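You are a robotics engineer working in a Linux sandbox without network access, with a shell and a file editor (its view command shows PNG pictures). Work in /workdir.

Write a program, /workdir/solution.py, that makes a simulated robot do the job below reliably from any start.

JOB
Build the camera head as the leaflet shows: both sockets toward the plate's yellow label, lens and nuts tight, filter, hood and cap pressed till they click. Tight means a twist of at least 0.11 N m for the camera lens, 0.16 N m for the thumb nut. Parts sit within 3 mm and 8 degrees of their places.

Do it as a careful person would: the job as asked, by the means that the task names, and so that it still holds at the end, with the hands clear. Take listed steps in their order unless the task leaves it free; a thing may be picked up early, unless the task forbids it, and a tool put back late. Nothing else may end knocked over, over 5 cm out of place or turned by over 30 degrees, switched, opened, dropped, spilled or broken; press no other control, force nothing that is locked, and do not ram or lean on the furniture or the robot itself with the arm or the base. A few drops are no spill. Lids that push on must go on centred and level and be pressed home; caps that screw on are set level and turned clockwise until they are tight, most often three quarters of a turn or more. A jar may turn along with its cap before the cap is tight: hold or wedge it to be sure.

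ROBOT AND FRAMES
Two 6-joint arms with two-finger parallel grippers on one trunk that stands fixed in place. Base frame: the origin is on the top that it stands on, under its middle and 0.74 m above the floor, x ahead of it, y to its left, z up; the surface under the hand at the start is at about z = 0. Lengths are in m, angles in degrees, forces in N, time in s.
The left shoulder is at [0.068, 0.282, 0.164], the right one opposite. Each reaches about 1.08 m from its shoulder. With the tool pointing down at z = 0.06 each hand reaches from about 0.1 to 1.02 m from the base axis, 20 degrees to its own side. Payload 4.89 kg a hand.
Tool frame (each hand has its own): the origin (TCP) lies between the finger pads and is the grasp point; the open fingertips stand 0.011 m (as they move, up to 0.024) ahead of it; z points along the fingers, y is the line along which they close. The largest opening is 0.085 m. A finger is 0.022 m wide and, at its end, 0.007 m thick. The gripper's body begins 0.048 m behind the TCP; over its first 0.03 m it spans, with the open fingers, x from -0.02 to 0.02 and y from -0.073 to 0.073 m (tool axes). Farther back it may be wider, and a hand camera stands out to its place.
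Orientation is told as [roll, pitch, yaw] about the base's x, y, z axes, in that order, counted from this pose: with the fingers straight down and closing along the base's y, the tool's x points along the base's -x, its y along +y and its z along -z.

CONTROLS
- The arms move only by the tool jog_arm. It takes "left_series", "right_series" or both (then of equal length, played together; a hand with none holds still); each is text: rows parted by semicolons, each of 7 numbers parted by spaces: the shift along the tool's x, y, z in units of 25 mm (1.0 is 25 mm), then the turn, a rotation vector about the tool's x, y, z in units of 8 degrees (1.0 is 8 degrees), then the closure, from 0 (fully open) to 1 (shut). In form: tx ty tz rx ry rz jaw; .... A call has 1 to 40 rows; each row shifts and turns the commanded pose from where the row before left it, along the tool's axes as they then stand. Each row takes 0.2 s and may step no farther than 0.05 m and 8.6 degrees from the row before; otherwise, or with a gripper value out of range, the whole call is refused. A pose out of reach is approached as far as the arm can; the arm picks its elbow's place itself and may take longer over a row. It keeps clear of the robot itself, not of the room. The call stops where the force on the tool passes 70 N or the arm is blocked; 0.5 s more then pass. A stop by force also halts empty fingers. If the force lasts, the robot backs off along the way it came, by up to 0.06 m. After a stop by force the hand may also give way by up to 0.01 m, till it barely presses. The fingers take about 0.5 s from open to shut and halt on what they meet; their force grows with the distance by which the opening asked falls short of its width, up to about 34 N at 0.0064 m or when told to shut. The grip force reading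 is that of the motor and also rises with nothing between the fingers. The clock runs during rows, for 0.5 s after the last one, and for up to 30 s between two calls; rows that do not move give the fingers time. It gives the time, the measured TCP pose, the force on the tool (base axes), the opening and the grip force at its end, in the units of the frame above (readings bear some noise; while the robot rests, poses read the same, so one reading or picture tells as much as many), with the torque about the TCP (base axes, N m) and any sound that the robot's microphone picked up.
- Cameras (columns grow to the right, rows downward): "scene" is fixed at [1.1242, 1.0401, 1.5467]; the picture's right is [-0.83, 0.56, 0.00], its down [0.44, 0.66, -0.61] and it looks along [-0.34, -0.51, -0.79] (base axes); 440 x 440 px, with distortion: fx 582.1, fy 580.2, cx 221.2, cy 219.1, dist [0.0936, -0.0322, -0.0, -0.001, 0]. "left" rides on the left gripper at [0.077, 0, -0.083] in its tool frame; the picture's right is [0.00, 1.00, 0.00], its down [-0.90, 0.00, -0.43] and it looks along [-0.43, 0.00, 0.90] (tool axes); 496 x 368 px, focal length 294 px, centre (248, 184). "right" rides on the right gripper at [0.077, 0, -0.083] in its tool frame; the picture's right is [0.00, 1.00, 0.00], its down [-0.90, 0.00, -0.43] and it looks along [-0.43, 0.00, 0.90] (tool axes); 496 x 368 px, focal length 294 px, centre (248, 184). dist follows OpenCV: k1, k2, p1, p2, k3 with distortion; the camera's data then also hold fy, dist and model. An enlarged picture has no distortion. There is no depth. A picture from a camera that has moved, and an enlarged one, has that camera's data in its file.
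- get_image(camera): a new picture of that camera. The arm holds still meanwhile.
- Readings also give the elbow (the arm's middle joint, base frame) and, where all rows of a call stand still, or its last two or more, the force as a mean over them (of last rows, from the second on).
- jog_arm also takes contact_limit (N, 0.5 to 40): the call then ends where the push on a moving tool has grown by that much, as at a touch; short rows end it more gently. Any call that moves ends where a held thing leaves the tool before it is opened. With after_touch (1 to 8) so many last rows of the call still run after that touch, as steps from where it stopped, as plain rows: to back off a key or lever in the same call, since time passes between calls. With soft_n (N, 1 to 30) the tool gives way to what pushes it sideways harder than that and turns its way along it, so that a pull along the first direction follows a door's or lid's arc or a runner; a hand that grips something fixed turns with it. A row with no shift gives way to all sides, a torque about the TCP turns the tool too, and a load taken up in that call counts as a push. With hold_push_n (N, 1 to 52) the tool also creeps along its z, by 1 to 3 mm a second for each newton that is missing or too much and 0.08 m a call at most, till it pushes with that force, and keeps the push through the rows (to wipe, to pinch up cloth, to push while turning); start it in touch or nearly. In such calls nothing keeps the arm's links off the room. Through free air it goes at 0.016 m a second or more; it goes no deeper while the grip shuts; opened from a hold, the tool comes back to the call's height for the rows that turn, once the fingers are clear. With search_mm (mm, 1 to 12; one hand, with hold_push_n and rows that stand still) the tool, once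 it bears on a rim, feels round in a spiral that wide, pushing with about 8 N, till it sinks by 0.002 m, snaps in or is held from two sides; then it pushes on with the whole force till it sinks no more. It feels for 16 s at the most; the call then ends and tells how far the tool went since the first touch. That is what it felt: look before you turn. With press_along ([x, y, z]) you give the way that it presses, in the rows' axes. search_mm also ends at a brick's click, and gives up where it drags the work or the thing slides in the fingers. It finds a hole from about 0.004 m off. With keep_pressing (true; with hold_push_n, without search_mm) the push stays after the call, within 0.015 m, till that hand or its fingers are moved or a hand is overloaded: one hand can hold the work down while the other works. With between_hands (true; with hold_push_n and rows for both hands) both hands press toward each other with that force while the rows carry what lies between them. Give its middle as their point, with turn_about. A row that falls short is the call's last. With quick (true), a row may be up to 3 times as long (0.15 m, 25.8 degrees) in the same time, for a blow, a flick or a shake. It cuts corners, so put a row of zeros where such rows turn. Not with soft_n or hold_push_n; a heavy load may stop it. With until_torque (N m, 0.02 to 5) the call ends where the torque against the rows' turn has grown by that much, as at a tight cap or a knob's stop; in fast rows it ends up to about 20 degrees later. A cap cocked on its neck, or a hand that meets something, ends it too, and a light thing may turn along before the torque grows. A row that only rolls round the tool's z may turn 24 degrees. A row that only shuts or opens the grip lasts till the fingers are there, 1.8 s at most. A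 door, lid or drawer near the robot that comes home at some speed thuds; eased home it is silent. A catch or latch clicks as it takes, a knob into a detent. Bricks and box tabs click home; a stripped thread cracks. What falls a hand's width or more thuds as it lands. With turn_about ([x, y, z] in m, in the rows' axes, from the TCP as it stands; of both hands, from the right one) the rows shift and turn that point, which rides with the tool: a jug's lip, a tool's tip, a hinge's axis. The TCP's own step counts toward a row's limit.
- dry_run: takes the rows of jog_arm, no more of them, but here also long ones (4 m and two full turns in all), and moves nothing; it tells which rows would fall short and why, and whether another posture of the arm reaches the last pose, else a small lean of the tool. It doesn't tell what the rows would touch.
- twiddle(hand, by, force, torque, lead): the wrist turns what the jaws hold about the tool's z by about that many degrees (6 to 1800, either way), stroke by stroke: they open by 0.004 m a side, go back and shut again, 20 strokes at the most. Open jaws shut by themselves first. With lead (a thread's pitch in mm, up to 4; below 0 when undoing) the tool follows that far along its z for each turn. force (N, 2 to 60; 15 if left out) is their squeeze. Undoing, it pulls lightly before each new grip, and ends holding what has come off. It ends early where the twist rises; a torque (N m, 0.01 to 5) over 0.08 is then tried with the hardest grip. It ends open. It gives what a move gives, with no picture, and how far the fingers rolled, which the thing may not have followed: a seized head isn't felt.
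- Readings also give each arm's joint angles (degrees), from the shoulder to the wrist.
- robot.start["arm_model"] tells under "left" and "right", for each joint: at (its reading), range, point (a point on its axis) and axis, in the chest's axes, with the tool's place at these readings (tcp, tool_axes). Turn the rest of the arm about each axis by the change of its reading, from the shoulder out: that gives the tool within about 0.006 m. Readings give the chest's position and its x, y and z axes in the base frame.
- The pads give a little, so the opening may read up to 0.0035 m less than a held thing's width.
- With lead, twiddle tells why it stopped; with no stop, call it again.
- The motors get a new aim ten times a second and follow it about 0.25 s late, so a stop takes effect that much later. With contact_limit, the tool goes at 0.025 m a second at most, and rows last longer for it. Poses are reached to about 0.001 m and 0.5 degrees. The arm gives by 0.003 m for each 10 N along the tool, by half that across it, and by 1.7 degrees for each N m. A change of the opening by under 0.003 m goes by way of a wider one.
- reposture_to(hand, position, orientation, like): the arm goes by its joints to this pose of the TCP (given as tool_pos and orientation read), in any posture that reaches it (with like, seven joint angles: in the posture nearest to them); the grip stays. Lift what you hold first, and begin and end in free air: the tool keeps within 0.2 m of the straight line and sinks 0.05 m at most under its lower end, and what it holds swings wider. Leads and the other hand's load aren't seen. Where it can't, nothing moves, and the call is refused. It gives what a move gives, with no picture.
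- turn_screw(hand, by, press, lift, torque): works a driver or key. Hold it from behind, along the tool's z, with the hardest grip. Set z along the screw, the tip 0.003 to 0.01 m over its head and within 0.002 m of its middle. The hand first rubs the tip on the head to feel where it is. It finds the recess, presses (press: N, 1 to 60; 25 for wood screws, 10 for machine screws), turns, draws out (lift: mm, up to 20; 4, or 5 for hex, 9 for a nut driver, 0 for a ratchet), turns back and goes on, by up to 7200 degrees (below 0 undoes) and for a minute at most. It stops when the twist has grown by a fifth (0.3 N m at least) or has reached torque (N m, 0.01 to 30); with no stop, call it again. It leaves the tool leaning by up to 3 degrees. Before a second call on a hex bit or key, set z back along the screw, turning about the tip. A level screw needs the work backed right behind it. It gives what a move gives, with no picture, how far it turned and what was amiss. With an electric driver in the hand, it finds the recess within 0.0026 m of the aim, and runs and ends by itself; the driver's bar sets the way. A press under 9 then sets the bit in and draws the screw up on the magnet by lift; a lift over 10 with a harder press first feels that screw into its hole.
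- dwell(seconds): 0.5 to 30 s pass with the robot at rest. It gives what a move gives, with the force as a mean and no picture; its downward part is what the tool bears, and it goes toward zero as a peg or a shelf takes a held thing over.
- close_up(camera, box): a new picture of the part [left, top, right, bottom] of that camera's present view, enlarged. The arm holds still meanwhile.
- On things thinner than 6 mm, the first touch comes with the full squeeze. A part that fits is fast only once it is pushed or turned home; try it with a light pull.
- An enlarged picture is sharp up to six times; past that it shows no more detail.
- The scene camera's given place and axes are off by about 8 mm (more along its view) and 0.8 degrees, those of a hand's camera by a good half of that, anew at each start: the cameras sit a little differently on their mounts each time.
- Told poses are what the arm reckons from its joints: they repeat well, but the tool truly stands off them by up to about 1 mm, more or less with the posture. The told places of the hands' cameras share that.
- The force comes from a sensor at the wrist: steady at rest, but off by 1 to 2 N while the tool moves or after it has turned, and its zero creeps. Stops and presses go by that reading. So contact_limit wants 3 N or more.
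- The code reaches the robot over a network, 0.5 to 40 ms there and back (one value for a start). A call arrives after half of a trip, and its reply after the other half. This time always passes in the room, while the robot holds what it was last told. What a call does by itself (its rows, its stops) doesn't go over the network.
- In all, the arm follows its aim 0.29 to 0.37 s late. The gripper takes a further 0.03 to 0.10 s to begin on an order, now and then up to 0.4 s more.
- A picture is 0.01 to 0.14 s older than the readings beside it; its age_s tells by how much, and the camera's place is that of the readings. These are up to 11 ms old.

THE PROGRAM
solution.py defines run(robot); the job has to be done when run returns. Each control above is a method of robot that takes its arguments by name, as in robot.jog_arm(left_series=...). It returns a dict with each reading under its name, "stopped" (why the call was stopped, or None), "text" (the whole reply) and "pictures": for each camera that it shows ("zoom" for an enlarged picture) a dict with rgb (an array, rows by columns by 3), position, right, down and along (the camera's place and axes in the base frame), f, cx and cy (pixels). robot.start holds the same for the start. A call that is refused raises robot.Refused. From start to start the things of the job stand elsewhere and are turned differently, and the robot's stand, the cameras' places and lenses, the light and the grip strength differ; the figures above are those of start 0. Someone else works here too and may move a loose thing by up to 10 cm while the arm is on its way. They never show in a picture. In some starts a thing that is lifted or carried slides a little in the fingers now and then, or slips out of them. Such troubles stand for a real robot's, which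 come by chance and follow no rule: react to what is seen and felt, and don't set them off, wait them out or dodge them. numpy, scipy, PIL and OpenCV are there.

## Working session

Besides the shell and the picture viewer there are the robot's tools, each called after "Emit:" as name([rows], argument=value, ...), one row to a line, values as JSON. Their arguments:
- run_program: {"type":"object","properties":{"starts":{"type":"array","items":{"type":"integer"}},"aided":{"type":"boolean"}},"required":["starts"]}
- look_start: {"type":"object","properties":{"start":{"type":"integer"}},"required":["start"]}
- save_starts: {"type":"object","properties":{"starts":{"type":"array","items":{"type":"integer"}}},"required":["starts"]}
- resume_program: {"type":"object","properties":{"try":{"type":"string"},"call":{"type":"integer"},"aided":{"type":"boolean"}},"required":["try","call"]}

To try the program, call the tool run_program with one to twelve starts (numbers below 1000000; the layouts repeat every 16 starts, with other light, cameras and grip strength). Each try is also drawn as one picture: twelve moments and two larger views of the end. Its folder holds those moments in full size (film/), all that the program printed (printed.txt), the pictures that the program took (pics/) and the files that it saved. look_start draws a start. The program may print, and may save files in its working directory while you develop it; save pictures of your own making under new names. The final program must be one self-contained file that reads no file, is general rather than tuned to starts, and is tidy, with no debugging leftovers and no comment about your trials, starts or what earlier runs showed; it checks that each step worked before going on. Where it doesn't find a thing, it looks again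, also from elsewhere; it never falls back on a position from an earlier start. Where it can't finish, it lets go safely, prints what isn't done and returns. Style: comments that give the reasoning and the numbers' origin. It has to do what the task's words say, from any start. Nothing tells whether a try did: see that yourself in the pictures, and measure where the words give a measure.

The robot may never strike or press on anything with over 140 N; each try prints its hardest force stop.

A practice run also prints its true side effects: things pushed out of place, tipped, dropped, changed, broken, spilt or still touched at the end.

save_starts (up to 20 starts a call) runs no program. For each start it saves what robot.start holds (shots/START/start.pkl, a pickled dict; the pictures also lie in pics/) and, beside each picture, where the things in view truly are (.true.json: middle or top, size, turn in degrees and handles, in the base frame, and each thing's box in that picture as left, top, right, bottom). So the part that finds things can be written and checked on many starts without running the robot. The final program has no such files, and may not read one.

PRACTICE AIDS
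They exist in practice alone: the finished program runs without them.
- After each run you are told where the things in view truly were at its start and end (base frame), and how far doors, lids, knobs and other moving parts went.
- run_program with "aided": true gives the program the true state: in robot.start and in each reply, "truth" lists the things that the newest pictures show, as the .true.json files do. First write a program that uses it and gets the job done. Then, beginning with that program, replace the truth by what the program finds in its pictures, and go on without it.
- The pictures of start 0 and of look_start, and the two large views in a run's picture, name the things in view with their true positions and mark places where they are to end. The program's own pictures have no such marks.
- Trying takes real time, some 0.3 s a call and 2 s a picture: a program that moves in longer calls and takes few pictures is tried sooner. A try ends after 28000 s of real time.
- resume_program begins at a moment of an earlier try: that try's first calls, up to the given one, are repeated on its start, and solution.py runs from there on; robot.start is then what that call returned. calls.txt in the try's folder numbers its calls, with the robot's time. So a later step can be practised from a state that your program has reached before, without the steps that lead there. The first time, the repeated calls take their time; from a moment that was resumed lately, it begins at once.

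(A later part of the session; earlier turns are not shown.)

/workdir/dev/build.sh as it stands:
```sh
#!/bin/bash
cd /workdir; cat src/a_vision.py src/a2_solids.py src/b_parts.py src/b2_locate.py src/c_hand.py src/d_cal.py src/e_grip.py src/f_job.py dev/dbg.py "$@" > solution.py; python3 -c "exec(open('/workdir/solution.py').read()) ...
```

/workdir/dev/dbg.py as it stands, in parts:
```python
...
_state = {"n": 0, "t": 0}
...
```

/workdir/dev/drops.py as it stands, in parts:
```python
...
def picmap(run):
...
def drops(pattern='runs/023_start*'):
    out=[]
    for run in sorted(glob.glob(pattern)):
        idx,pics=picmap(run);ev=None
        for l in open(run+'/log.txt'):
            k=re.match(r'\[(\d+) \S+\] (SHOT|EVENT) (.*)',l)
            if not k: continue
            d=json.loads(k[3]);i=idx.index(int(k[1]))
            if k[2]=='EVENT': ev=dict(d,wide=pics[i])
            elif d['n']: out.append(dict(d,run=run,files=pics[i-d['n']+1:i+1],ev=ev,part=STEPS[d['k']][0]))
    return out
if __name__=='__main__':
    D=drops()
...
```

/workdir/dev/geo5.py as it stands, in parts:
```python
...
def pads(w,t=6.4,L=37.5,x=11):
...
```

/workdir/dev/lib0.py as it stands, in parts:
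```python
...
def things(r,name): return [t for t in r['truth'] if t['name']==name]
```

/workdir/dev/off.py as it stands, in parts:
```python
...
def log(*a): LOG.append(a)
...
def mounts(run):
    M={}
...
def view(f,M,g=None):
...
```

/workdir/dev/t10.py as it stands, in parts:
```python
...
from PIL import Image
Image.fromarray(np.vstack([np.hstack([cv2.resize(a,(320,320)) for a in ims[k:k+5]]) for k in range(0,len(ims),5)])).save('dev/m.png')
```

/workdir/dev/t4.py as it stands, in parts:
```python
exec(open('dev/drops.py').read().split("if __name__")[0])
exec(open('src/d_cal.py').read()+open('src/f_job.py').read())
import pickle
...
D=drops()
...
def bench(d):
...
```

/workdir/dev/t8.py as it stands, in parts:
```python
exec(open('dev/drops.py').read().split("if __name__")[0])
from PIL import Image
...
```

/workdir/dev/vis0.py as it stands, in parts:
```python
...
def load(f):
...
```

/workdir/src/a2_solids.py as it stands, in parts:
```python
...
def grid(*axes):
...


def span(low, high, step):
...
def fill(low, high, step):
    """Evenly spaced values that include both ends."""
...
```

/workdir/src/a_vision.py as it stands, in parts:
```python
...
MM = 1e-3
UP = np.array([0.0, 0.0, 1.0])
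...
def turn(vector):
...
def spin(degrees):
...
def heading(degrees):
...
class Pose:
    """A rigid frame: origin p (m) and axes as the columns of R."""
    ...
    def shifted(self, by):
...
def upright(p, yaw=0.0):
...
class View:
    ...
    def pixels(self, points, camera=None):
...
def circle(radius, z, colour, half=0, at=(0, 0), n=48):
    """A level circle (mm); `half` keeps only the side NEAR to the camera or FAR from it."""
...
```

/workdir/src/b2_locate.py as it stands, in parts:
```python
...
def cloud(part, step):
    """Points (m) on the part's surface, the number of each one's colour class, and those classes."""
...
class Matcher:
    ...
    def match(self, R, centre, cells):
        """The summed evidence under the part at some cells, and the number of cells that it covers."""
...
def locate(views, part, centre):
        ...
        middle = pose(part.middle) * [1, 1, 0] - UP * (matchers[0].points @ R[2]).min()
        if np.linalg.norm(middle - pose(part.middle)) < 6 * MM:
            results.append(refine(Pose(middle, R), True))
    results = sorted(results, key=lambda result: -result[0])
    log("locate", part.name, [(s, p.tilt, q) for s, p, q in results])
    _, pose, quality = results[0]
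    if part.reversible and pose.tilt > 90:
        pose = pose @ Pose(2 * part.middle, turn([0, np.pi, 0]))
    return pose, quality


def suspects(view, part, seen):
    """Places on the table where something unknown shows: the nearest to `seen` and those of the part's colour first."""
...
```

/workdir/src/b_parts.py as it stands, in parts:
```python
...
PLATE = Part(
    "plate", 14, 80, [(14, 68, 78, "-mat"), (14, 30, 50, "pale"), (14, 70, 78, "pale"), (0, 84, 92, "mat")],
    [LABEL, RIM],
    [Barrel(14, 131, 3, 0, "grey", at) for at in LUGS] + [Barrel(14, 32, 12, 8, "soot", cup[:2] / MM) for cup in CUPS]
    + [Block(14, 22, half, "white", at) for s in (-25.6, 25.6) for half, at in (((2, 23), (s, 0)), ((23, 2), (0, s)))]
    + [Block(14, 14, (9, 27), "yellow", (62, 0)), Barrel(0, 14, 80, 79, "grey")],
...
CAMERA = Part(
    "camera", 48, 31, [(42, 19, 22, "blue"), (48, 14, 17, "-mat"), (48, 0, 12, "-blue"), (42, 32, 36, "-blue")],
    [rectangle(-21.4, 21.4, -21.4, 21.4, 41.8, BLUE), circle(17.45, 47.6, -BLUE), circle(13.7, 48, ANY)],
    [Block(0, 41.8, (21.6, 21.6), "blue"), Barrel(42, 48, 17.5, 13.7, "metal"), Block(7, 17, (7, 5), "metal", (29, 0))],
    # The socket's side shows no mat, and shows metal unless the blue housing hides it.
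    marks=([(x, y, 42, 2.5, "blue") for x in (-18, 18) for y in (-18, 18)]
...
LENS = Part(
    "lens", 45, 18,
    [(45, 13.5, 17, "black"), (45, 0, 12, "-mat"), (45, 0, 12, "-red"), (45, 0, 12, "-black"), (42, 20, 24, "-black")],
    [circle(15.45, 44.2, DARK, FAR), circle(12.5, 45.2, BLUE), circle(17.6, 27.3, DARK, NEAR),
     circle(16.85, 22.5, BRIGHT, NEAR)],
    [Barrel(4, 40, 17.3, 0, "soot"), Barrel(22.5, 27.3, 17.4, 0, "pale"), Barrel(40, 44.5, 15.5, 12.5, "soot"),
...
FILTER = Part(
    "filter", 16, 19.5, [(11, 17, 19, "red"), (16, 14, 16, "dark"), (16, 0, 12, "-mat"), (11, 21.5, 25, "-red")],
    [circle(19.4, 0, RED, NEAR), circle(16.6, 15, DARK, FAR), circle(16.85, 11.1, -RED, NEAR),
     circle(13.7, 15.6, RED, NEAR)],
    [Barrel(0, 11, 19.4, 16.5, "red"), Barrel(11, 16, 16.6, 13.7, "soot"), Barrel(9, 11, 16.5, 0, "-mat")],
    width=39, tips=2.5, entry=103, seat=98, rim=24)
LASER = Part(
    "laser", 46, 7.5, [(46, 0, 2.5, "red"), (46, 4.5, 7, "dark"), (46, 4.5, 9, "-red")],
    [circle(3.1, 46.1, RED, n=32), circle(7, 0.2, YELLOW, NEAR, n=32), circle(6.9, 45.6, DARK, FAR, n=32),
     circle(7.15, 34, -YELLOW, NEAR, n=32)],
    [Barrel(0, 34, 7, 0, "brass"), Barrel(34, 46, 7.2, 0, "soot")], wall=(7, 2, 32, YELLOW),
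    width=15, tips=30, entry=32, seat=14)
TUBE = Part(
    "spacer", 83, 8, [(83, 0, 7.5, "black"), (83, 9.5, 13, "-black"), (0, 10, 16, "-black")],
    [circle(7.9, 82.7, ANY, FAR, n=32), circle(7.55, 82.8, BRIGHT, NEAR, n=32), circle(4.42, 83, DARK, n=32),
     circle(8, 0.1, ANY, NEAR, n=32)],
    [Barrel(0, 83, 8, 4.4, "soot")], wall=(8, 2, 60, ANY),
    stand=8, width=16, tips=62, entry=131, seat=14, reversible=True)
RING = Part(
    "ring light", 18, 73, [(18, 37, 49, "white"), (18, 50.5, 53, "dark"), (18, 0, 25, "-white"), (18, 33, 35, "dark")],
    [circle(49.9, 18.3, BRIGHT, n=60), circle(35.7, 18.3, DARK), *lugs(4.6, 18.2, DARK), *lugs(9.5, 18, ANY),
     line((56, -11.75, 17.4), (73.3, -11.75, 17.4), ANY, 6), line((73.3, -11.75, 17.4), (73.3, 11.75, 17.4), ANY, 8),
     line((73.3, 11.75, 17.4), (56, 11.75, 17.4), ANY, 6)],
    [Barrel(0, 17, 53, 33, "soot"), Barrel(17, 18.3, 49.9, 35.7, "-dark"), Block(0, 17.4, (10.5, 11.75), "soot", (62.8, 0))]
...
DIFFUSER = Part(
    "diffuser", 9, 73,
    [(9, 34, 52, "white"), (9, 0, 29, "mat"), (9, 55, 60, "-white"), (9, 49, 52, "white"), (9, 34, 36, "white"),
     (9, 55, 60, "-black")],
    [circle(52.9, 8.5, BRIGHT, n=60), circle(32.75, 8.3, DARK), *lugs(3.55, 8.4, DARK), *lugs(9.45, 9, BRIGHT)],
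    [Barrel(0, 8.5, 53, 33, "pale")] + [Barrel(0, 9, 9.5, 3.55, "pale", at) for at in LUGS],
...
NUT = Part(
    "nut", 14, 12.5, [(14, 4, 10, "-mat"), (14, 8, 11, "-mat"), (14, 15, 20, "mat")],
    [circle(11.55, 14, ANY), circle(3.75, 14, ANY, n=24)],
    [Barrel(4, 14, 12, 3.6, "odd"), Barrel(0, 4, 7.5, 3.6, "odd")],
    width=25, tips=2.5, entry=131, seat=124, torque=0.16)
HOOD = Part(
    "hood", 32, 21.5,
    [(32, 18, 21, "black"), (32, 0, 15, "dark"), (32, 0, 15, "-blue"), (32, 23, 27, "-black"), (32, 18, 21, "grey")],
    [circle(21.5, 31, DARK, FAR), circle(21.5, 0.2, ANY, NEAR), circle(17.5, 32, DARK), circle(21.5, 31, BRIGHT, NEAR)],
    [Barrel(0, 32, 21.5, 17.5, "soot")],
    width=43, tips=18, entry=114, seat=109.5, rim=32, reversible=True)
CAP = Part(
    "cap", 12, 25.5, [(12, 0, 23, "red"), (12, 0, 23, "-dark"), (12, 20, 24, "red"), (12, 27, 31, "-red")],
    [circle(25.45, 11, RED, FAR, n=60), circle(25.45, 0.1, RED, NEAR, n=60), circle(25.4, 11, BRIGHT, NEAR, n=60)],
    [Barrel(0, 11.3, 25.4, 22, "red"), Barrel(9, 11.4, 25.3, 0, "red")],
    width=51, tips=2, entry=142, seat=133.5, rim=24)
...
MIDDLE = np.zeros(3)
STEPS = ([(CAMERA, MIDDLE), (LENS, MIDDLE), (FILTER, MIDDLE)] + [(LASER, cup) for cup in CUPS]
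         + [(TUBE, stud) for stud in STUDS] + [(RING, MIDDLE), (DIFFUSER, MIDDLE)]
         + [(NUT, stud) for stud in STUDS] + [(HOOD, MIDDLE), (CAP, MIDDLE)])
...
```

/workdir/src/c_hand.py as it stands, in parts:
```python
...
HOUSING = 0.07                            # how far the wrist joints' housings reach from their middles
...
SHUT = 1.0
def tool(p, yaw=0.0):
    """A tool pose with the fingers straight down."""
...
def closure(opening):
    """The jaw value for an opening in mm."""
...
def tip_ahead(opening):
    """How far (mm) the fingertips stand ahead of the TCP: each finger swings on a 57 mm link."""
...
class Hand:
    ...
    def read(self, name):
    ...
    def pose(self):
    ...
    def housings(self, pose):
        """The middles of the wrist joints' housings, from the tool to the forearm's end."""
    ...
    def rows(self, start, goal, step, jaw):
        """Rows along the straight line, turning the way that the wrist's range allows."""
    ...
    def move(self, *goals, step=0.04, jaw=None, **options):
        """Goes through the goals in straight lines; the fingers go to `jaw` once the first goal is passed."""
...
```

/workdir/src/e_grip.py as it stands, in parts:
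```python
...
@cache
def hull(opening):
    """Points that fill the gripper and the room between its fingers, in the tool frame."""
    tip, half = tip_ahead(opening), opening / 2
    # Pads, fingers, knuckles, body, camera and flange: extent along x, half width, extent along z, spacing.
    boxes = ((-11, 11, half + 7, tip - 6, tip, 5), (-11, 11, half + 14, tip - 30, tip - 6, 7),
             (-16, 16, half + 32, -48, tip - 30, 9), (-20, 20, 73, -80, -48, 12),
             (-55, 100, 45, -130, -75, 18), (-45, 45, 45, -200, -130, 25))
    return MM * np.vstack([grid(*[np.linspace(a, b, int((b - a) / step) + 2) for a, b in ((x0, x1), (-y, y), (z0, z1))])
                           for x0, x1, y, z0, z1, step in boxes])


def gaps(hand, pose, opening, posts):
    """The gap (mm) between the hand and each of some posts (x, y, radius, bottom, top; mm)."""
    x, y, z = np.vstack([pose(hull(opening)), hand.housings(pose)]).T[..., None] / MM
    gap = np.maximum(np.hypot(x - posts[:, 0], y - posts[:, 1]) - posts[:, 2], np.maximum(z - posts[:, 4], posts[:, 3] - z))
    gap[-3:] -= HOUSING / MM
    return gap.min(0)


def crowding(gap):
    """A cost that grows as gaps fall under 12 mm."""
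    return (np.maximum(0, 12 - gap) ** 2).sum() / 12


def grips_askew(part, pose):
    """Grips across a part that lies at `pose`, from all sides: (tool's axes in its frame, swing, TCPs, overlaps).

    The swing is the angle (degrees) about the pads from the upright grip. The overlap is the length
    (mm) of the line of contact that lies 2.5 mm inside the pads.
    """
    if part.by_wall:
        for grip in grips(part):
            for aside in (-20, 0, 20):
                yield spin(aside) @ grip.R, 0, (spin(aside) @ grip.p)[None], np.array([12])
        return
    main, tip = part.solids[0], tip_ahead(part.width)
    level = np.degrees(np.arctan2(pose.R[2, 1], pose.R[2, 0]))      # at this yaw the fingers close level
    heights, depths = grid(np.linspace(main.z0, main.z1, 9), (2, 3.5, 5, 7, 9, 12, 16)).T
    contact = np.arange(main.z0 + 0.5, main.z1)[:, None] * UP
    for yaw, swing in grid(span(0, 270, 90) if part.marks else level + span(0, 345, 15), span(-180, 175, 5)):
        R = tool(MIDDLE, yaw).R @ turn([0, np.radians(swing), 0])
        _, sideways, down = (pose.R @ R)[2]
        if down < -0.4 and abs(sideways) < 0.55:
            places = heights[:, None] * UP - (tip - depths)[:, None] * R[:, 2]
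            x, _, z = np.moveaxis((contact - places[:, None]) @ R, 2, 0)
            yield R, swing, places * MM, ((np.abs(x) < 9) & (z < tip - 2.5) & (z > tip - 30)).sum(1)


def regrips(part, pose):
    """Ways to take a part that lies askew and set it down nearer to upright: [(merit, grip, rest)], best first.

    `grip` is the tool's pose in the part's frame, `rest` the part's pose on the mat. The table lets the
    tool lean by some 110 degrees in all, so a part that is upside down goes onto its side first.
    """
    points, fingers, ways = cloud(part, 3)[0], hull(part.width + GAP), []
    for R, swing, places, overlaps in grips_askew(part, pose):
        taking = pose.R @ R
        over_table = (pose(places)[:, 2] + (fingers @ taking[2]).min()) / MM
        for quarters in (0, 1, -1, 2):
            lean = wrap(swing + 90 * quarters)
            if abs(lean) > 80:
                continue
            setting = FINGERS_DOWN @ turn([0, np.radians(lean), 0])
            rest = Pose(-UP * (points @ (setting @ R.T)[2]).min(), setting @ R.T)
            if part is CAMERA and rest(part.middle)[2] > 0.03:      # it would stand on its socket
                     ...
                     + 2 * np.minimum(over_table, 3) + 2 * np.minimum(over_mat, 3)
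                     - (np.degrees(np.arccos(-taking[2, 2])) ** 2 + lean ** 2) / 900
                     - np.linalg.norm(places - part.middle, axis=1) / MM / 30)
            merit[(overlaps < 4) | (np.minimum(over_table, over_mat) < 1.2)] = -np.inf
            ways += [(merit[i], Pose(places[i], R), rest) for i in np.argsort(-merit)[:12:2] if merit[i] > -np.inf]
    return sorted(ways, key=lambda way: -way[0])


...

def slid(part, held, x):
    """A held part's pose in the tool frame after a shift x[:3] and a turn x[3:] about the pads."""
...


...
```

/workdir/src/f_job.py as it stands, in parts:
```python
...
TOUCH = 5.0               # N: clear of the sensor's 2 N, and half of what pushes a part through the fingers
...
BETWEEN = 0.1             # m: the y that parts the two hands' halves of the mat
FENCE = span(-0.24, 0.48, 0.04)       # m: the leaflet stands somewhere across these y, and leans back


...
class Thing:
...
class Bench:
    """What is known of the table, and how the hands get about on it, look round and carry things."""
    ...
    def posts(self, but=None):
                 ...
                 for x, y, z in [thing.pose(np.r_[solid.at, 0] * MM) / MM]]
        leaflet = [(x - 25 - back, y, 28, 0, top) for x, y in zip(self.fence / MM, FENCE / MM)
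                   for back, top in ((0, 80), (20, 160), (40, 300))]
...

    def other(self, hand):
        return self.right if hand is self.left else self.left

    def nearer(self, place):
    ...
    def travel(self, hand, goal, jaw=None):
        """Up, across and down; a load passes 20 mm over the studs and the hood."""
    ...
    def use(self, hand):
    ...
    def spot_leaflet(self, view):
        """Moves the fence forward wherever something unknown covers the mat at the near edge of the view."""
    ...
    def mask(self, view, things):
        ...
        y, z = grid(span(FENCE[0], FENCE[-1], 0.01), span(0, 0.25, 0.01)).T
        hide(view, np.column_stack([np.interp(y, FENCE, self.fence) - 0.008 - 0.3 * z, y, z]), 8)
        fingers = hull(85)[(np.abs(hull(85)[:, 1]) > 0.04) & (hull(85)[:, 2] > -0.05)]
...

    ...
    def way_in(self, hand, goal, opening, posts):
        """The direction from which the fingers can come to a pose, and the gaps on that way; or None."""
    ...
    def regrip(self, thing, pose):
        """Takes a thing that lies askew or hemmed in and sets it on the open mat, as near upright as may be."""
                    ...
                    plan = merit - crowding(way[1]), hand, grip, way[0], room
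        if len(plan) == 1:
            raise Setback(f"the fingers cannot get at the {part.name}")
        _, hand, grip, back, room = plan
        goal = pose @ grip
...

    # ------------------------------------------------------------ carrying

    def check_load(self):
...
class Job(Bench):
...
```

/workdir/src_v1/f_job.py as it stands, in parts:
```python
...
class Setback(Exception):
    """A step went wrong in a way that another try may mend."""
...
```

```bash
cd /workdir && export OMP_NUM_THREADS=1 OPENBLAS_NUM_THREADS=1 && grep -E "^\[" runs/024_start203/log.txt | cut -c1-170 | grep -v "spot.* 0\.[0-5].$" ; cat > dev/t12.py <<'E'
exec(open('dev/drops.py').read().split("if __name__")[0])
from PIL import Image
run='runs/024_start203';M=mounts(run);idx,pics=picmap(run);ims=[]
for l in open(run+'/log.txt'):
    m=re.match(r'\[(\d+) \S+\] GRIPPER <(\[.*?\]) r(\[.*?\])> (\S+)',l)
    if m:
        v=view(pics[idx.index(int(m[1]))],M['right'],np.ones(3));P=Pose(np.array(eval(m[2]))*MM,turn(np.radians(eval(m[3]))))
        im=cv2.resize(np.clip(v.image*1.5,0,255).astype(np.uint8),None,fx=1.5,fy=1.5,interpolation=cv2.INTER_CUBIC)
        ax=0 if not ims else 1
        for a in range(-100,101,20):
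            for z in range(-180,41,20):
                p=np.zeros(3);p[ax]=a;p[2]=z;u=(v.pixels(P(p*MM))+.5)*1.5
                cv2.circle(im,(int(u[0]),int(u[1])),2 if a and z else 3,(255,0,255) if a and z else (255,255,0),-1)
        cv2.putText(im,m[4],(5,15),0,.5,(255,255,0));ims.append(im[:,110:640])
    m=re.match(r'\[(\d+) \S+\] SIDE',l)
    if m: last=pics[idx.index(int(m[1]))]
v=view(last,M['right'],np.ones(3));print(last)
ims.append(cv2.resize(np.clip(v.image,0,255).astype(np.uint8),None,fx=1.5,fy=1.5,interpolation=cv2.INTER_CUBIC)[:,110:640])
Image.fromarray(np.vstack([np.hstack(ims[:3]),np.hstack(ims[3:6])])).save('dev/m.png')
E
python3 dev/t12.py
```

```text
[4 4.6] find plate <[479.9, 99.4, -0.0] r[-0.0, 0.0, -25.4]> 0.66
[13 20.8] calibrate left <[-4.8, 3.0, -8.2] r[0.7, 0.1, -0.1]> <[480.3, 108.6, -0.2] r[-0.1, 0.1, -25.3]> 0.94
[23 41.0] calibrate right <[-0.3, -0.0, -3.5] r[0.1, 0.7, 0.4]> <[480.1, 109.2, -0.2] r[-0.1, -0.0, -25.3]> 0.93
[26 45.3] spot camera 0.96 <[470.3, -82.7, -0.0] r[-0.0, 0.0, 19.0]> 0.94
[27 45.3] spot cap 1.00 <[593.8, -142.7, 0.0] r[0.0, -0.0, -0.0]> 0.94
[28 45.3] spot hood 0.90 <[636.8, -230.5, -0.0] r[0.0, -0.0, 0.0]> 0.86
[29 45.3] spot filter 0.97 <[487.1, -212.9, 0.0] r[-0.0, -0.0, -0.0]> 0.96
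[30 45.3] spot lens 0.93 <[507.7, -150.6, 0.0] r[-0.0, 0.0, 0.0]> 0.73
[31 45.3] spot spacer 0.88 <[399.3, -114.8, 8.0] r[0.0, 0.0, 0.0]> 0.88
[33 45.3] spot spacer 0.85 <[399.5, -224.9, 8.0] r[0.0, 0.0, -0.0]> 0.93
[34 45.3] spot spacer 0.85 <[399.4, -169.8, 8.0] r[0.0, 0.0, 0.0]> 0.93
[43 50.3] spot diffuser 0.94 <[490.3, 479.5, -0.0] r[-0.0, 0.0, 3.5]> 0.93
[44 50.3] spot ring light 0.69 <[412.8, 308.4, 0.0] r[-0.0, 0.0, 5.3]> 0.91
[45 50.3] spot laser 0.94 <[583.7, 243.2, 0.0] r[0.0, 0.0, -0.0]> 0.84
[46 50.3] spot nut 1.00 <[645.2, 415.5, -0.0] r[-0.0, 0.0, 0.0]> 0.94
[47 50.3] spot nut 1.00 <[612.8, 293.7, 0.0] r[-0.0, -0.0, -0.0]> 0.98
[48 50.3] spot nut 0.99 <[551.5, 291.6, 0.0] r[-0.0, -0.0, -0.0]> 0.88
[51 55.8] spot laser 0.98 <[650.6, 245.5, 0.0] r[-0.0, -0.0, 0.0]> 0.86
[51 55.8] fence [280.0, 280.0, 280.0, 290.0, 300.0, 310.0, 325.0, 335.0, 345.0, 355.0, 355.0, 355.0, 280.0, 280.0, 280.0, 280.0, 280.0, 280.0, 280.0]
[51 55.8] fence [280.0, 280.0, 280.0, 290.0, 300.0, 310.0, 325.0, 335.0, 350.0, 355.0, 355.0, 355.0, 280.0, 280.0, 280.0, 280.0, 280.0, 280.0, 280.0]
[53 63.0] SIDE
[56 68.2] GRIPPER <[540.2, 119.3, 219.9] r[0.2, -179.9, 0.0]> 26.00
[59 73.2] GRIPPER <[540.1, 119.2, 219.6] r[-127.2, -127.2, 0.0]> 0.00
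[61 74.8] GRIPPER <[540.9, 119.8, 219.8] r[-127.2, -127.2, 0.0]> 26.00
[63 76.3] GRIPPER <[540.9, 119.8, 219.8] r[-127.2, -127.2, 0.0]> 50.10
[65 77.8] GRIPPER <[540.7, 120.0, 220.5] r[-127.2, -127.2, 0.0]> 84.80
[68 83.9] SIDE
runs/024_start203/pics/080_right.png
```

View /workdir/dev/m.png

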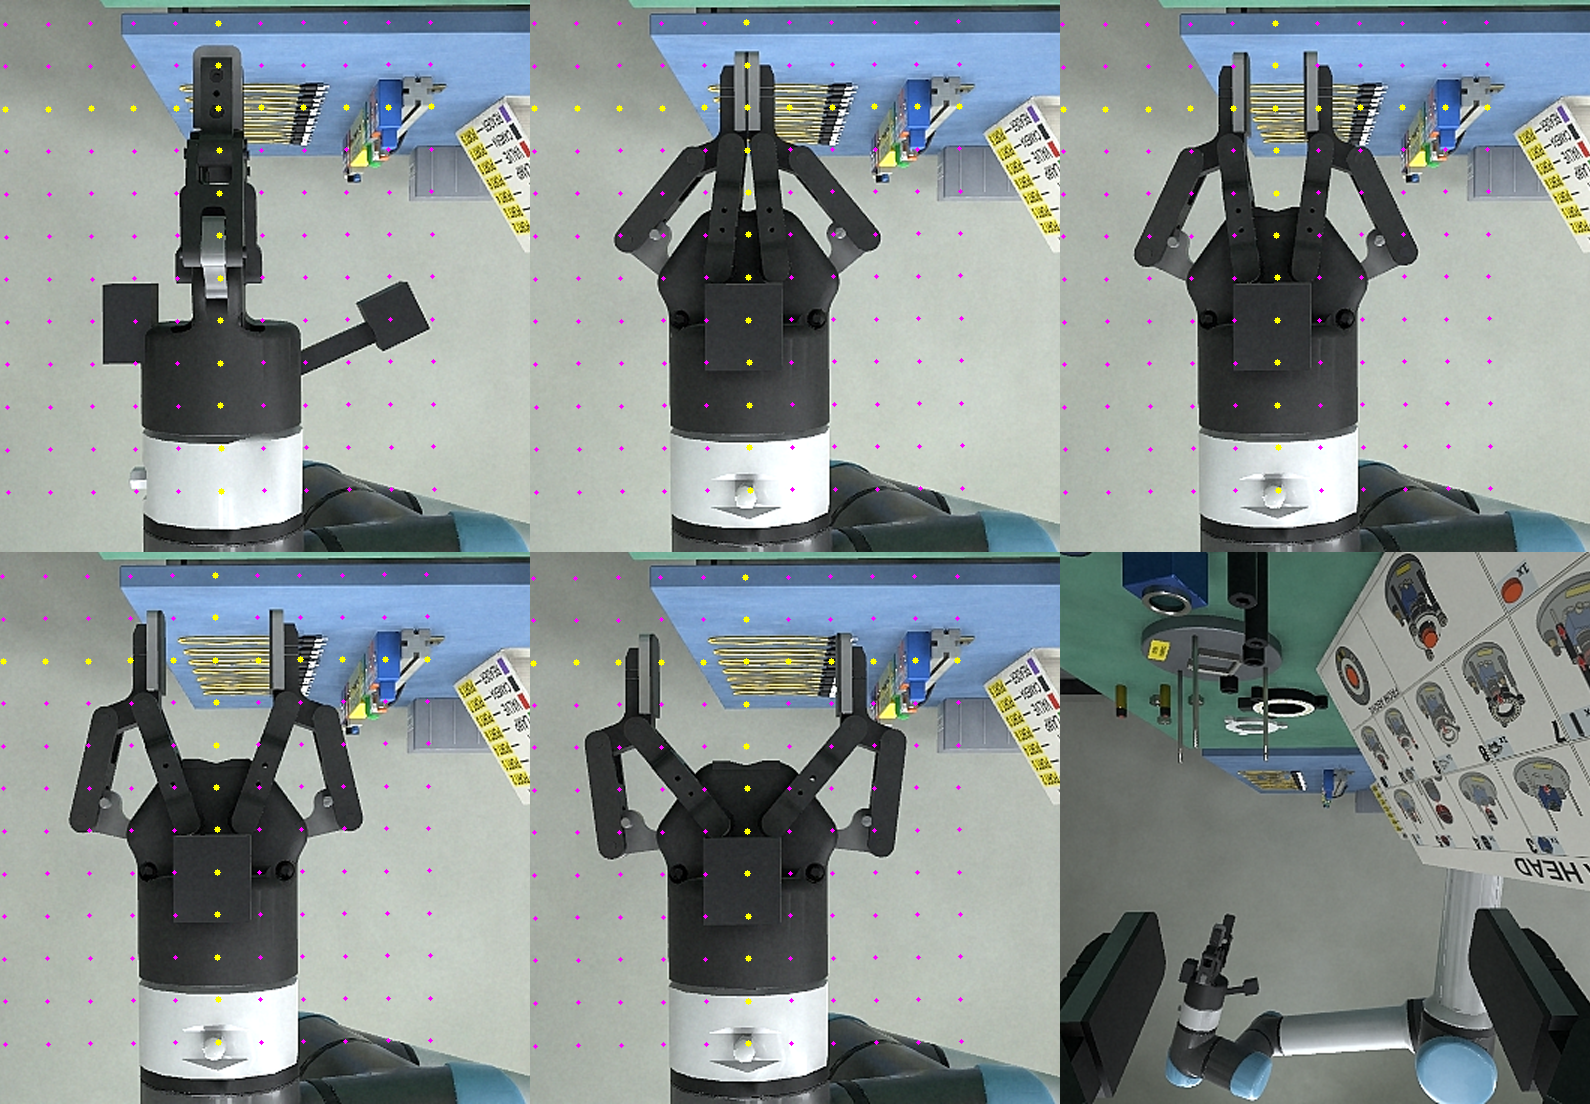

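```bash
cd /workdir && export OMP_NUM_THREADS=1 OPENBLAS_NUM_THREADS=1 && cat > dev/t13.py <<'E'
exec(open('dev/drops.py').read().split("if __name__")[0])
run='runs/024_start203';M=mounts(run)
v=view(run+'/pics/080_right.png',M['right'],np.ones(3))
def ray(c,r): 
    u=np.array([(c-1060+110)/1.5,(r-552)/1.5]); return v.camera.R@np.r_[(u-v.centre)/v.f,1]
def onz(c,r): d=ray(c,r);return v.camera.p-d*v.camera.p[2]/d[2]
A=onz(1317,668);B=onz(1385,552);t=(A-B)/np.linalg.norm(A-B);d=ray(1421,862)
T=v.camera.p+d*((A-v.camera.p)@t)/(d@t);print(A,B,t,T,np.linalg.norm((T-A)[:2])/T[2])
for run in sorted(glob.glob('runs/023*')):
    for l in open(run+'/log.txt'):
        k=re.match(r'\[(\d+) \S+\] EVENT (.*)',l)
        if k:
            d=json.loads(k[2])
            if not d['c'] or not .36<d['c'][0]['centre'][0]<.68: print(run[-3:],STEPS[d['k']][0].name,[c['centre'] for c in d['c'][:1]],end=' | ')
E
python3 dev/t13.py; cat runs/023_start20[1-8]/printed.txt | grep -c . 
```

```text
[3.57410567e-01 1.79419831e-01 2.77555756e-17] [ 0.30403077 -0.06826626  0.        ] [2.10676878e-01 9.77555754e-01 1.09544395e-16] [0.2122117  0.21071221 0.26458535] 0.5613786641975784
202 spacer [[0.313, -0.114, 0.008]] | 204 spacer [[0.32, -0.166, 0.042]] | 205 filter [[2.01, 0.06, -0.732]] | 205 spacer [[0.355, -0.035, 0.008]] | 208 camera [[0.344, 0.068, 0.024]] | 11
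```

```bash
cd /workdir && python3 - <<'E'
import re
s=open('src/e_grip.py').read()
a=s.index('@cache\ndef hull');b=s.index('def crowding')
s=s[:a]+'''@cache
def hull(opening):
    """Points that fill the gripper and the room between its fingers, in the tool frame."""
    tip, half = tip_ahead(opening), opening / 2
    # As the other hand's camera shows them: extent along x, half width, extent along z, and the points' spacing.
    boxes = ((-11, 11, half + 7, tip - 6, tip, 5),                        # pads
             (-11, 11, half + 13.5, tip - 40, tip - 6, 7),                # fingers
             (-15, 15, half + 35, tip - 55, tip - 41, 8),                 # knuckles
             (-18, 18, 50 + 0.6 * half, tip - 70, tip - 55, 9),
             (-20, 20, 63 + 0.3 * half, tip - 102, tip - 70, 11),         # links
             (-38, 38, 38, -200, -100, 20),                               # body
             (-55, 99, 17, -125, -80, 15))                                # camera and plug
    return MM * np.vstack([grid(fill(x0, x1, step), fill(-y, y, step), fill(z0, z1, step))
                           for x0, x1, y, z0, z1, step in boxes])


'''+s[b:]
s=s.replace("(2, 3.5, 5, 7, 9, 12, 16)","(1, 1.7, 2.5, 3.5, 5, 7, 9, 12, 16)")
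s=s.replace('''def slid(part''','''def shoves(part, pose):
    """Ways to push a part along the table with the shut fingertips: (direction, the tool's pose behind it)."""
    points, middle = pose(cloud(part, 3)[0]), pose(part.middle)
    height = max(3 * MM, min(middle[2] - 4 * MM, points[:, 2].min() + 0.016))       # low, lest it tip over
    for bearing, yaw, lean in grid(span(0, 345, 15), (0, 90, 180, 270), (0, 25)):
        ahead, left = heading(bearing), heading(bearing + 90)
        R = turn(-left * np.radians(lean)) @ tool(MIDDLE, bearing + yaw).R
        fingers = hull(0) @ R.T
        fingers = fingers[fingers[:, 2] < fingers[:, 2].min() + points[:, 2].max() - height + 3 * MM]
        lane = points[np.abs((points - middle) @ left) < (fingers @ left).max() + 2 * MM]
        back = ((lane - middle) @ ahead).min() - (fingers @ ahead).max() - 2 * MM
        yield ahead, Pose(middle * [1, 1, 0] + back * ahead + (height - fingers[:, 2].min()) * UP, R)


def slid(part''')
open('src/e_grip.py','w').write(s)

s=open('src/b2_locate.py').read()
s=s.replace('''    return pose, quality


def suspects''','''    return pose.shifted(UP * max(0, -pose(cloud(part, 3)[0])[:, 2].min())), quality


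def suspects''')
open('src/b2_locate.py','w').write(s)

s=open('src/f_job.py').read()
s=s.replace('''FENCE = span(-0.24, 0.48, 0.04)       # m: the leaflet stands somewhere across these y, and leans back
''','''FENCE = span(-0.24, 0.48, 0.02)       # m: the leaflet stands somewhere across these y
LEAFLET_TOP, LEAFLET_LEAN = 0.27, 0.55        # its height (m), and how far it leans back for each unit of height
''')
a=s.index('        leaflet = [(x - 25');b=s.index('    def other(self')
s=s[:a]+'''        return np.array(posts + self.rack)

    def distances(self, points, posts):
        """How far (mm) each point is from each post and, in the last column, from the leaflet."""
        x, y, z = points.T[..., None]
        leaflet = np.maximum(0.87 * (x + LEAFLET_LEAN * z - np.interp(y, FENCE, self.fence)), z - LEAFLET_TOP)
        beside = np.hypot(x / MM - posts[:, 0], y / MM - posts[:, 1]) - posts[:, 2]
        return np.hstack([np.maximum(beside, np.maximum(z / MM - posts[:, 4], posts[:, 3] - z / MM)), leaflet / MM])

    def gaps(self, hand, pose, opening, posts):
        """The gap (mm) between a hand at a pose and each obstacle."""
        return np.minimum(self.distances(pose(hull(opening)), posts).min(0),
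                          self.distances(hand.housings(pose), posts).min(0) - HOUSING / MM)

'''+s[b:]
s=re.sub(r'(?<![.\w])gaps\(hand','self.gaps(hand',s)
s=s.replace("- 0.008 - 0.3 * z, y, z]), 8)","- 0.012 - LEAFLET_LEAN * z, y, z]), 8)")
s=s.replace('''        if len(plan) == 1:
            raise Setback(f"the fingers cannot get at the {part.name}")
''','''        if len(plan) == 1:
            return self.shove(part, pose, hands)
''')
s=s.replace('''    # ------------------------------------------------------------ carrying
''','''    def shove(self, part, pose, hands):
        """Pushes a part that the fingers cannot get round by 40 mm toward the open."""
        posts, points, plan = self.posts(), pose(cloud(part, 3)[0]), (-np.inf,)
        for ahead, start in shoves(part, pose):
            # What it touches now may stay as near, but must not come nearer.
            way = np.array([self.distances(points + s * MM * ahead, posts).min(0) for s in (0, 8, 20, 40)])
            x, _, _ = pose.p + 0.04 * ahead
            merit = np.minimum(way[-1], 30).sum() - 1000 * (x > TABLE_END - 0.04)
            if merit < plan[0] or (way < np.minimum(way[0], 0) - 1.5).any():
                continue
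            for hand in hands:
                ways = [self.way_in(hand, start.shifted(s * MM * ahead), 0, posts) for s in (0, 20, 40)]
                if all(ways):
                    plan = max(plan, (merit - crowding(ways[0][1]), hand, start, ahead, ways[0][0]), key=lambda p: p[0])
        if len(plan) == 1:
            raise Setback(f"the fingers cannot get at the {part.name}")
        _, hand, start, ahead, back = plan
        log("shove", part.name, hand.side, start, ahead)
        self.failed.append(start)
        self.travel(self.use(hand), start.shifted(0.06 * back), jaw=SHUT)
        if not hand.move(start, step=0.004, contact_limit=TOUCH):
            hand.move(start.shifted(0.042 * ahead), step=0.003, contact_limit=TOUCH)
            hand.move(hand.pose.shifted(-0.004 * ahead))
        hand.move(hand.pose.shifted(0.06 * back), step=0.02)

    # ------------------------------------------------------------ carrying
''')
s=s.replace('''FENCE = span(''','''TABLE_END = 0.7           # m: the x of the table's far edge
FENCE = span(''')
open('src/f_job.py','w').write(s)
s=open('dev/t11.py').read()
E
cat > dev/t11.py <<'E'
src=open('dev/t4.py').read().split("from multiprocessing")[0]
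exec(src)
L=pickle.load(open('dev/loc.pkl','rb'))
def diag(i):
    d=D[i];b,M=bench(d);part=d['part'];po=Pose(*L[i][:2]);po=po.shifted(UP * max(0, -po(cloud(part, 3)[0])[:, 2].min()))
    w=view(d['ev']['wide'],M[d['ev']['side']]);b.spot_leaflet(w);b.left.overview=b.right.overview=w
    def stop(*a,**k): raise Stop
    b.travel=stop;t=time.time();s=f"{i} {part.name[:4]} {po.tilt:.0f}"
    try: b.regrip(Thing(part),po)
    except Stop:
        a=LOG[-1]
        s+=f" m{a[2]:.0f} lean {a[5]:.0f} {a[6]:.0f} -> {a[9]:.0f}" if a[0]=='regrip' else f" SHOVE {a[4].round(1)[:2]} lean {180-a[3].tilt:.0f}"
    except Setback as x: s+=" NOPLAN"
    return s+f" t{time.time()-t:.0f}"
from multiprocessing import Pool
for r in Pool(2).map(diag,[int(a) for a in sys.argv[1:]] or sorted(L),1): print(r,end=' | ')
E
export OMP_NUM_THREADS=1 OPENBLAS_NUM_THREADS=1; time python3 dev/t11.py
```

```text
2 spac 80 NOPLAN t3 | 3 spac 86 m-86 lean 16 10 -> 90 t1 | 5 lens 90 m-196 lean 18 80 -> 180 t1 | 6 spac 90 m16 lean 10 80 -> 180 t0 | 7 ring 8 m22 lean 8 0 -> 0 t0 | 9 came 90 SHOVE [-1.  -0.3] lean 0 t1 | 12 lase 114 m7 lean 39 75 -> 0 t0 | 16 spac 90 m16 lean 10 80 -> 180 t0 | 17 spac 90 SHOVE [0. 1.] lean 25 t2 | 18 nut 90 m10 lean 25 65 -> 0 t0 | 21 lase 90 m-3 lean 25 65 -> 0 t0 | 22 nut 39 NOPLAN t2 | 24 lens 90 SHOVE [-1.  0.] lean 25 t3 | 26 spac 90 m15 lean 10 80 -> 180 t0 | 27 lase 90 m-2 lean 25 65 -> 0 t0 | 28 came 90 m13 lean 40 50 -> 0 t0 | 29 spac 82 m-81 lean 8 0 -> 90 t2 | 30 diff 11 m20 lean 11 0 -> 0 t0 | 32 hood 90 m19 lean 45 45 -> 180 t0 | 34 lens 90 m19 lean 45 45 -> 0 t0 | 35 nut 180 m-185 lean 0 0 -> 180 t0 | 40 spac 90 m14 lean 10 80 -> 0 t0 | 41 diff 15 m7 lean 15 0 -> 0 t0 | 42 spac 90 NOPLAN t1 | 44 lase 90 m12 lean 20 70 -> 0 t0 | 47 came 90 m15 lean 15 75 -> 0 t0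 | 49 spac 0 m24 lean 5 5 -> 0 t0 | 50 nut 90 m8 lean 65 25 -> 0 t0 | 55 lase 90 m12 lean 20 70 -> 0 t0 | 57 cap 23 m12 lean 23 0 -> 0 t2 | 58 lens 90 m18 lean 30 60 -> 0 t0 | 59 spac 89 m4 lean 21 70 -> 180 t0 | 62 lase 90 m11 lean 20 70 -> 0 t0 | 63 came 90 SHOVE [-0.7 -0.7] lean 25 t1 | 64 nut 180 m-186 lean 0 0 -> 180 t1 | 66 spac 90 m10 lean 10 80 -> 0 t0 | 67 spac 81 m-16 lean 36 45 -> 0 t1 | 69 nut 180 m-184 lean 0 0 -> 180 t0 | 70 filt 90 NOPLAN t4 | 72 nut 180 NOPLAN t4 | 73 spac 90 SHOVE [ 0.5 -0.9] lean 25 t1 | 78 lens 180 m-81 lean 45 45 -> 90 t0 | 79 ring 17 m22 lean 17 0 -> 0 t0 | 80 hood 90 m19 lean 45 45 -> 180 t0 | 82 lase 90 SHOVE [-0.3  1. ] lean 0 t2 | 83 spac 90 m-111 lean 5 5 -> 90 t1 | 85 hood 90 m19 lean 45 45 -> 0 t0 | 86 nut 90 NOPLAN t1 | 88 lase 90 m12 lean 20 70 -> 0 t0 | 91 lens 90 m19 lean 40 50 -> 0 t0 | 92 filt 180 m-84 lean 65 25 -> 90 t0 | 93 came 90 m-83 lean 0 0 -> 90 t0 | 94 spac 90 m16 lean 10 80 -> 0 t0 | 96 lase 89 NOPLAN t6 | 100 diff 13 m9 lean 13 0 -> 0 t0 | 102 hood 90 m19 lean 52 40 -> 0 t0 | 103 spac 90 m16 lean 10 80 -> 0 t0 | 104 came 180 m-81 lean 35 55 -> 90 t0 | 105 nut 180 m-184 lean 0 0 -> 180 t0 | 107 lens 90 m19 lean 45 45 -> 0 t0 | 108 spac 90 m16 lean 10 80 -> 0 t0 | 
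real	0m28.830s
user	0m52.402s
sys	0m0.538s
```

```bash
cd /workdir && python3 - <<'E'
s=open('src/e_grip.py').read()
s=s.replace('''    heights, depths = grid(np.linspace(main.z0, main.z1, 9), (1, 1.7, 2.5, 3.5, 5, 7, 9, 12, 16)).T
''','''    # A point on the part's axis, and where it lies between the pads.
    heights, depths, across = grid(np.linspace(main.z0, main.z1, 7), (1, 1.7, 2.5, 3.5, 5, 7, 9, 12, 16), (-7, 0, 7)).T
''')
s=s.replace('''            places = heights[:, None] * UP - (tip - depths)[:, None] * R[:, 2]
''','''            places = np.outer(heights, UP) - np.outer(tip - depths, R[:, 2]) - np.outer(across, R[:, 0])
''')
s=s.replace('''            ways += [(merit[i], Pose(places[i], R), rest) for i in np.argsort(-merit)[:12:2] if merit[i] > -np.inf]
''','''            # Along the whole part: the best grip and the one that stays highest over what lies round it.
            for group in np.array_split(np.arange(len(places)), min(7, len(places))):
                group = group[merit[group] > -np.inf]
                if len(group):
                    chosen = {group[merit[group].argmax()], group[over_table[group].argmax()]}
                    ways += [(merit[i], Pose(places[i], R), rest) for i in chosen]
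''')
open('src/e_grip.py','w').write(s)
s=open('src/f_job.py').read()
s=s.replace('''            # What it touches now may stay as near, but must not come nearer.
            way = np.array([self.distances(points + s * MM * ahead, posts).min(0) for s in (0, 8, 20, 40)])
            x, _, _ = pose.p + 0.04 * ahead
            merit = np.minimum(way[-1], 30).sum() - 1000 * (x > TABLE_END - 0.04)
            if merit < plan[0] or (way < np.minimum(way[0], 0) - 1.5).any():
                continue
''','''            # It may slide along what it touches, but not run into it, nor toward the table's edge.
            way = np.array([self.distances(points + s * MM * ahead, posts).min(0) for s in (0, 8, 20, 40)])
            deeper = np.maximum(0, np.minimum(way[0], 0) - way)
            merit = np.minimum(way[-1], 30).sum() - 10 * deeper.sum()
            if merit < plan[0] or deeper.max() > 8 or ahead[0] > 0 and pose.p[0] > TABLE_END - 0.08:
                continue
''')
open('src/f_job.py','w').write(s)
E
export OMP_NUM_THREADS=1 OPENBLAS_NUM_THREADS=1; time python3 dev/t11.py
```

```text
2 spac 80 NOPLAN t5 | 3 spac 86 m-42 lean 14 80 -> 180 t1 | 5 lens 90 m-92 lean 21 15 -> 90 t2 | 6 spac 90 m15 lean 10 80 -> 180 t0 | 7 ring 8 m22 lean 8 0 -> 0 t0 | 9 came 90 SHOVE [-1.  -0.3] lean 0 t1 | 12 lase 114 m8 lean 39 75 -> 0 t0 | 16 spac 90 m15 lean 10 80 -> 180 t0 | 17 spac 90 SHOVE [0. 1.] lean 25 t2 | 18 nut 90 m12 lean 25 65 -> 0 t0 | 21 lase 90 m-2 lean 30 60 -> 0 t0 | 22 nut 39 NOPLAN t5 | 24 lens 90 SHOVE [-1.  0.] lean 25 t5 | 26 spac 90 m13 lean 10 80 -> 180 t0 | 27 lase 90 m-2 lean 30 60 -> 0 t0 | 28 came 90 m10 lean 35 55 -> 0 t0 | 29 spac 82 m4 lean 22 65 -> 0 t2 | 30 diff 11 m20 lean 11 0 -> 0 t0 | 32 hood 90 m19 lean 45 45 -> 180 t0 | 34 lens 90 m19 lean 45 45 -> 0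 t0 | 35 nut 180 m-94 lean 65 25 -> 90 t0 | 40 spac 90 m15 lean 10 80 -> 0 t0 | 41 diff 15 m7 lean 15 0 -> 0 t0 | 42 spac 90 SHOVE [0.3 1. ] lean 0 t2 | 44 lase 90 m11 lean 20 70 -> 0 t0 | 47 came 90 m16 lean 20 70 -> 0 t0 | 49 spac 0 m24 lean 0 0 -> 0 t0 | 50 nut 90 m7 lean 65 25 -> 0 t0 | 55 lase 90 m11 lean 25 65 -> 0 t0 | 57 cap 23 m14 lean 13 10 -> 0 t5 | 58 lens 90 m18 lean 25 65 -> 0 t0 | 59 spac 89 m4 lean 16 75 -> 180 t1 | 62 lase 90 m10 lean 20 70 -> 0 t0 | 63 came 90 m-101 lean 35 35 -> 90 t0 | 64 nut 180 m-99 lean 65 25 -> 90 t0 | 66 spac 90 m14 lean 10 80 -> 0 t0 | 67 spac 81 m3 lean 38 45 -> 0 t1 | 69 nut 180 m-93 lean 65 25 -> 90 t0 | 70 filt 90 m-97 lean 31 10 -> 90 t5 | 72 nut 180 m-101 lean 65 25 -> 90 t0 | 73 spac 90 SHOVE [-0.3  1. ] lean 0 t2 | 78 lens 180 m-81 lean 45 45 -> 90 t0 | 79 ring 17 m22 lean 17 0 -> 0 t0 | 80 hood 90 m19 lean 45 45 -> 180 t0 | 82 lase 90 SHOVE [-0.3  1. ] lean 0 t4 | 83 spac 90 m-101 lean 0 0 -> 90 t2 | 85 hood 90 m19 lean 45 45 -> 0 t0 | 86 nut 90 NOPLAN t3 | 88 lase 90 m11 lean 25 65 -> 0 t0 | 91 lens 90 m19 lean 40 50 -> 0 t0 | 92 filt 180 m-84 lean 65 25 -> 90 t1 | 93 came 90 m-78 lean 0 0 -> 90 t0 | 94 spac 90 m16 lean 10 80 -> 0 t0 | 96 lase 89 NOPLAN t14 | 100 diff 13 m9 lean 13 0 -> 0 t0 | 102 hood 90 m19 lean 47 45 -> 0 t1 | 103 spac 90 m16 lean 10 80 -> 0 t0 | 104 came 180 m-81 lean 35 55 -> 90 t0 | 105 nut 180 m-93 lean 65 25 -> 90 t0 | 107 lens 90 m19 lean 45 45 -> 0 t0 | 108 spac 90 m16 lean 10 80 -> 0 t0 | 
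real	0m46.695s
user	1m20.500s
sys	0m0.447s
```

```bash
cd /workdir && cat > dev/t14.py <<'E'
src=open('dev/t4.py').read().split("from multiprocessing")[0]
exec(src)
def diag(a):
    name,rv=a;part=globals()[name]
    d=D[0];M=mounts(d['run']);b=Job(NS(start=st));b.plate.pose=upright([.49,.1,0])
    w=view(d['ev']['wide'],M[d['ev']['side']]);b.left.overview=b.right.overview=w
    def stop(*a,**k): raise Stop
    b.travel=stop;s=f"{name} {rv}:"
    for yaw in range(0,360,45):
        R=spin(yaw)@turn(np.radians(rv));po=Pose([.5,-.25,-(cloud(part,3)[0]@R[2]).min()],R)
        b.failed=[]
        try: b.regrip(Thing(part),po)
        except Stop:
            a=LOG[-1]
            s+=f" {a[9]:.0f}({a[5]:.0f},{a[6]:.0f})" if a[0]=='regrip' else " SHOVE"
        except Setback as x: s+=" NOPLAN"
    return s
from multiprocessing import Pool
C=[('CAMERA',r) for r in ([90,0,0],[-90,0,0],[0,-90,0],[0,75,0],[180,0,0])]+[(n,r) for n in 'LENS FILTER LASER TUBE NUT HOOD CAP'.split() for r in ([90,0,0],[180,0,0])]+[(n,[180,0,0]) for n in ('RING','DIFFUSER')]
for r in Pool(2).map(diag,C,1): print(r)
E
export OMP_NUM_THREADS=1 OPENBLAS_NUM_THREADS=1; time python3 dev/t14.py
```

```text
CAMERA [90, 0, 0]: 0(65,25) 0(65,25) 0(65,25) 0(65,25) 0(20,70) 0(20,70) 0(20,70) 0(20,70)
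CAMERA [-90, 0, 0]: 0(20,70) 0(20,70) 0(20,70) 0(20,70) 0(65,25) 0(65,25) 0(65,25) 0(65,25)
CAMERA [0, -90, 0]: 0(30,60) 0(30,60) 0(45,45) 0(45,45) 0(45,45) 0(45,45) 0(45,45) 0(40,50)
CAMERA [0, 75, 0]: 0(35,40) 0(35,40) 0(35,40) 0(35,40) 0(30,45) 0(30,45) 0(35,40) 0(35,40)
CAMERA [180, 0, 0]: 90(45,45) 90(45,45) 90(45,45) 90(45,45) 90(30,60) 90(35,55) 90(45,45) 90(45,45)
LENS [90, 0, 0]: 0(45,45) 0(45,45) 0(45,45) 0(45,45) 0(45,45) 0(40,50) 0(30,60) 0(30,60)
LENS [180, 0, 0]: 90(45,45) 90(45,45) 90(45,45) 90(45,45) 90(45,45) 90(45,45) 90(45,45) 90(45,45)
FILTER [90, 0, 0]: 0(45,45) 0(45,45) 0(45,45) 0(45,45) 0(45,45) 0(30,60) 0(30,60) 0(30,60)
FILTER [180, 0, 0]: 90(45,45) 90(45,45) 90(45,45) 90(45,45) 90(45,45) 90(45,45) 90(45,45) 90(45,45)
LASER [90, 0, 0]: 0(25,65) 0(25,65) 0(65,25) 0(25,65) 0(25,65) 0(25,65) 0(25,65) 0(25,65)
LASER [180, 0, 0]: 90(65,25) 90(65,25) 90(65,25) 90(65,25) 90(65,25) 90(65,25) 90(65,25) 90(65,25)
TUBE [90, 0, 0]: 0(10,80) 0(10,80) 180(10,80) 0(10,80) 0(10,80) 0(10,80) 0(10,80) 0(10,80)
TUBE [180, 0, 0]: 180(0,0) 180(0,0) 180(0,0) 180(0,0) 180(0,0) 180(0,0) 180(0,0) 180(0,0)
NUT [90, 0, 0]: 0(25,65) 0(25,65) 0(65,25) 0(25,65) 0(25,65) 0(25,65) 0(25,65) 0(25,65)
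NUT [180, 0, 0]: 90(65,25) 90(65,25) 90(65,25) 90(65,25) 90(65,25) 90(65,25) 90(65,25) 90(65,25)
HOOD [90, 0, 0]: 0(45,45) 0(45,45) 0(45,45) 0(45,45) 0(45,45) 180(45,45) 180(45,45) 180(45,45)
HOOD [180, 0, 0]: 180(0,0) 180(0,0) 180(0,0) 180(0,0) 180(0,0) 180(0,0) 180(0,0) 180(0,0)
CAP [90, 0, 0]: 0(55,35) 0(55,35) 0(55,35) 0(55,35) 0(50,40) 0(25,65) 0(25,65) 0(25,65)
CAP [180, 0, 0]: 90(25,65) 90(25,65) 90(25,65) 90(25,65) 90(25,65) 90(25,65) 90(25,65) 90(25,65)
RING [180, 0, 0]: SHOVE SHOVE SHOVE SHOVE SHOVE SHOVE SHOVE SHOVE
DIFFUSER [180, 0, 0]: SHOVE SHOVE SHOVE SHOVE SHOVE SHOVE SHOVE SHOVE<string>:971: RuntimeWarning: invalid value encountered in arccos
<string>:971: RuntimeWarning: invalid value encountered in arccos

real	0m23.623s
user	0m45.045s
sys	0m0.321s
```

```bash
cd /workdir && sed -i 's/- (np.degrees(np.arccos(-taking\[2, 2\])) \*\* 2 + lean \*\* 2) \/ 900/- ((180 - Pose(R=taking).tilt) ** 2 + lean ** 2) \/ 900/' src/e_grip.py && cat > dev/x11.py <<'E'

# harness: the real job with forced drops
P_DROP, ONLY = 0.3, None
NM={'head plate':PLATE,'inspection camera':CAMERA,'camera lens':LENS,'lens filter':FILTER,'lens hood':HOOD,'lens cap':CAP,'spacer tube':TUBE,'line laser':LASER,'thumb nut':NUT,'ring light':RING,'diffuser ring':DIFFUSER}
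def truth():
    T=_state.get("truth",[])
    T=T["things"] if isinstance(T,dict) and "things" in T else T
    if isinstance(T,dict): T=sum((v if isinstance(v,list) else v.get("things",[]) for v in T.values()),[])
    return T
_ex=Bench.examine
def examine(self,part,place):
    r=_ex(self,part,place)
    log("  truth",[(np.array(t["centre"])/MM,t.get("tilt",0)) for t in truth() if NM.get(t["name"]) is part and np.linalg.norm(np.array(t["centre"])-place)<.08], "got", (r[0](part.middle)/MM, r[0].tilt) if r[0] else None)
    return r
Bench.examine=examine
_ins,_jog=Job.insert,Hand.jog
def insert(self,hand,spot):
    if not hasattr(self,'rng'): self.rng=np.random.default_rng(int(self.plate.pose.p[0]*1e7)%100000); self.done=set()
    k=self.things.index(self.load)
    if k not in self.done and self.rng.random()<P_DROP and (ONLY is None or k in ONLY):
        _state['drop']=(self.rng.uniform(.15,.85),closure(self.load.part.width+10))
    self.done.add(k)
    return _ins(self,hand,spot)
def jog(self,rows,**o):
    if 'drop' in _state:
        u,j=_state.pop('drop');i=int(u*len(rows));rows=[list(r) for r in rows[:i+3]]
        for r in rows[i:]: r[6]=j
        log("FORCED DROP",i)
        rows+=[[0]*6+[j]]*2+[[0]*6+[1]]*4
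    return _jog(self,rows,**o)
Job.insert,Hand.jog=insert,jog
E
dev/build.sh dev/x11.py
```

```text
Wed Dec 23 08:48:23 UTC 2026
```

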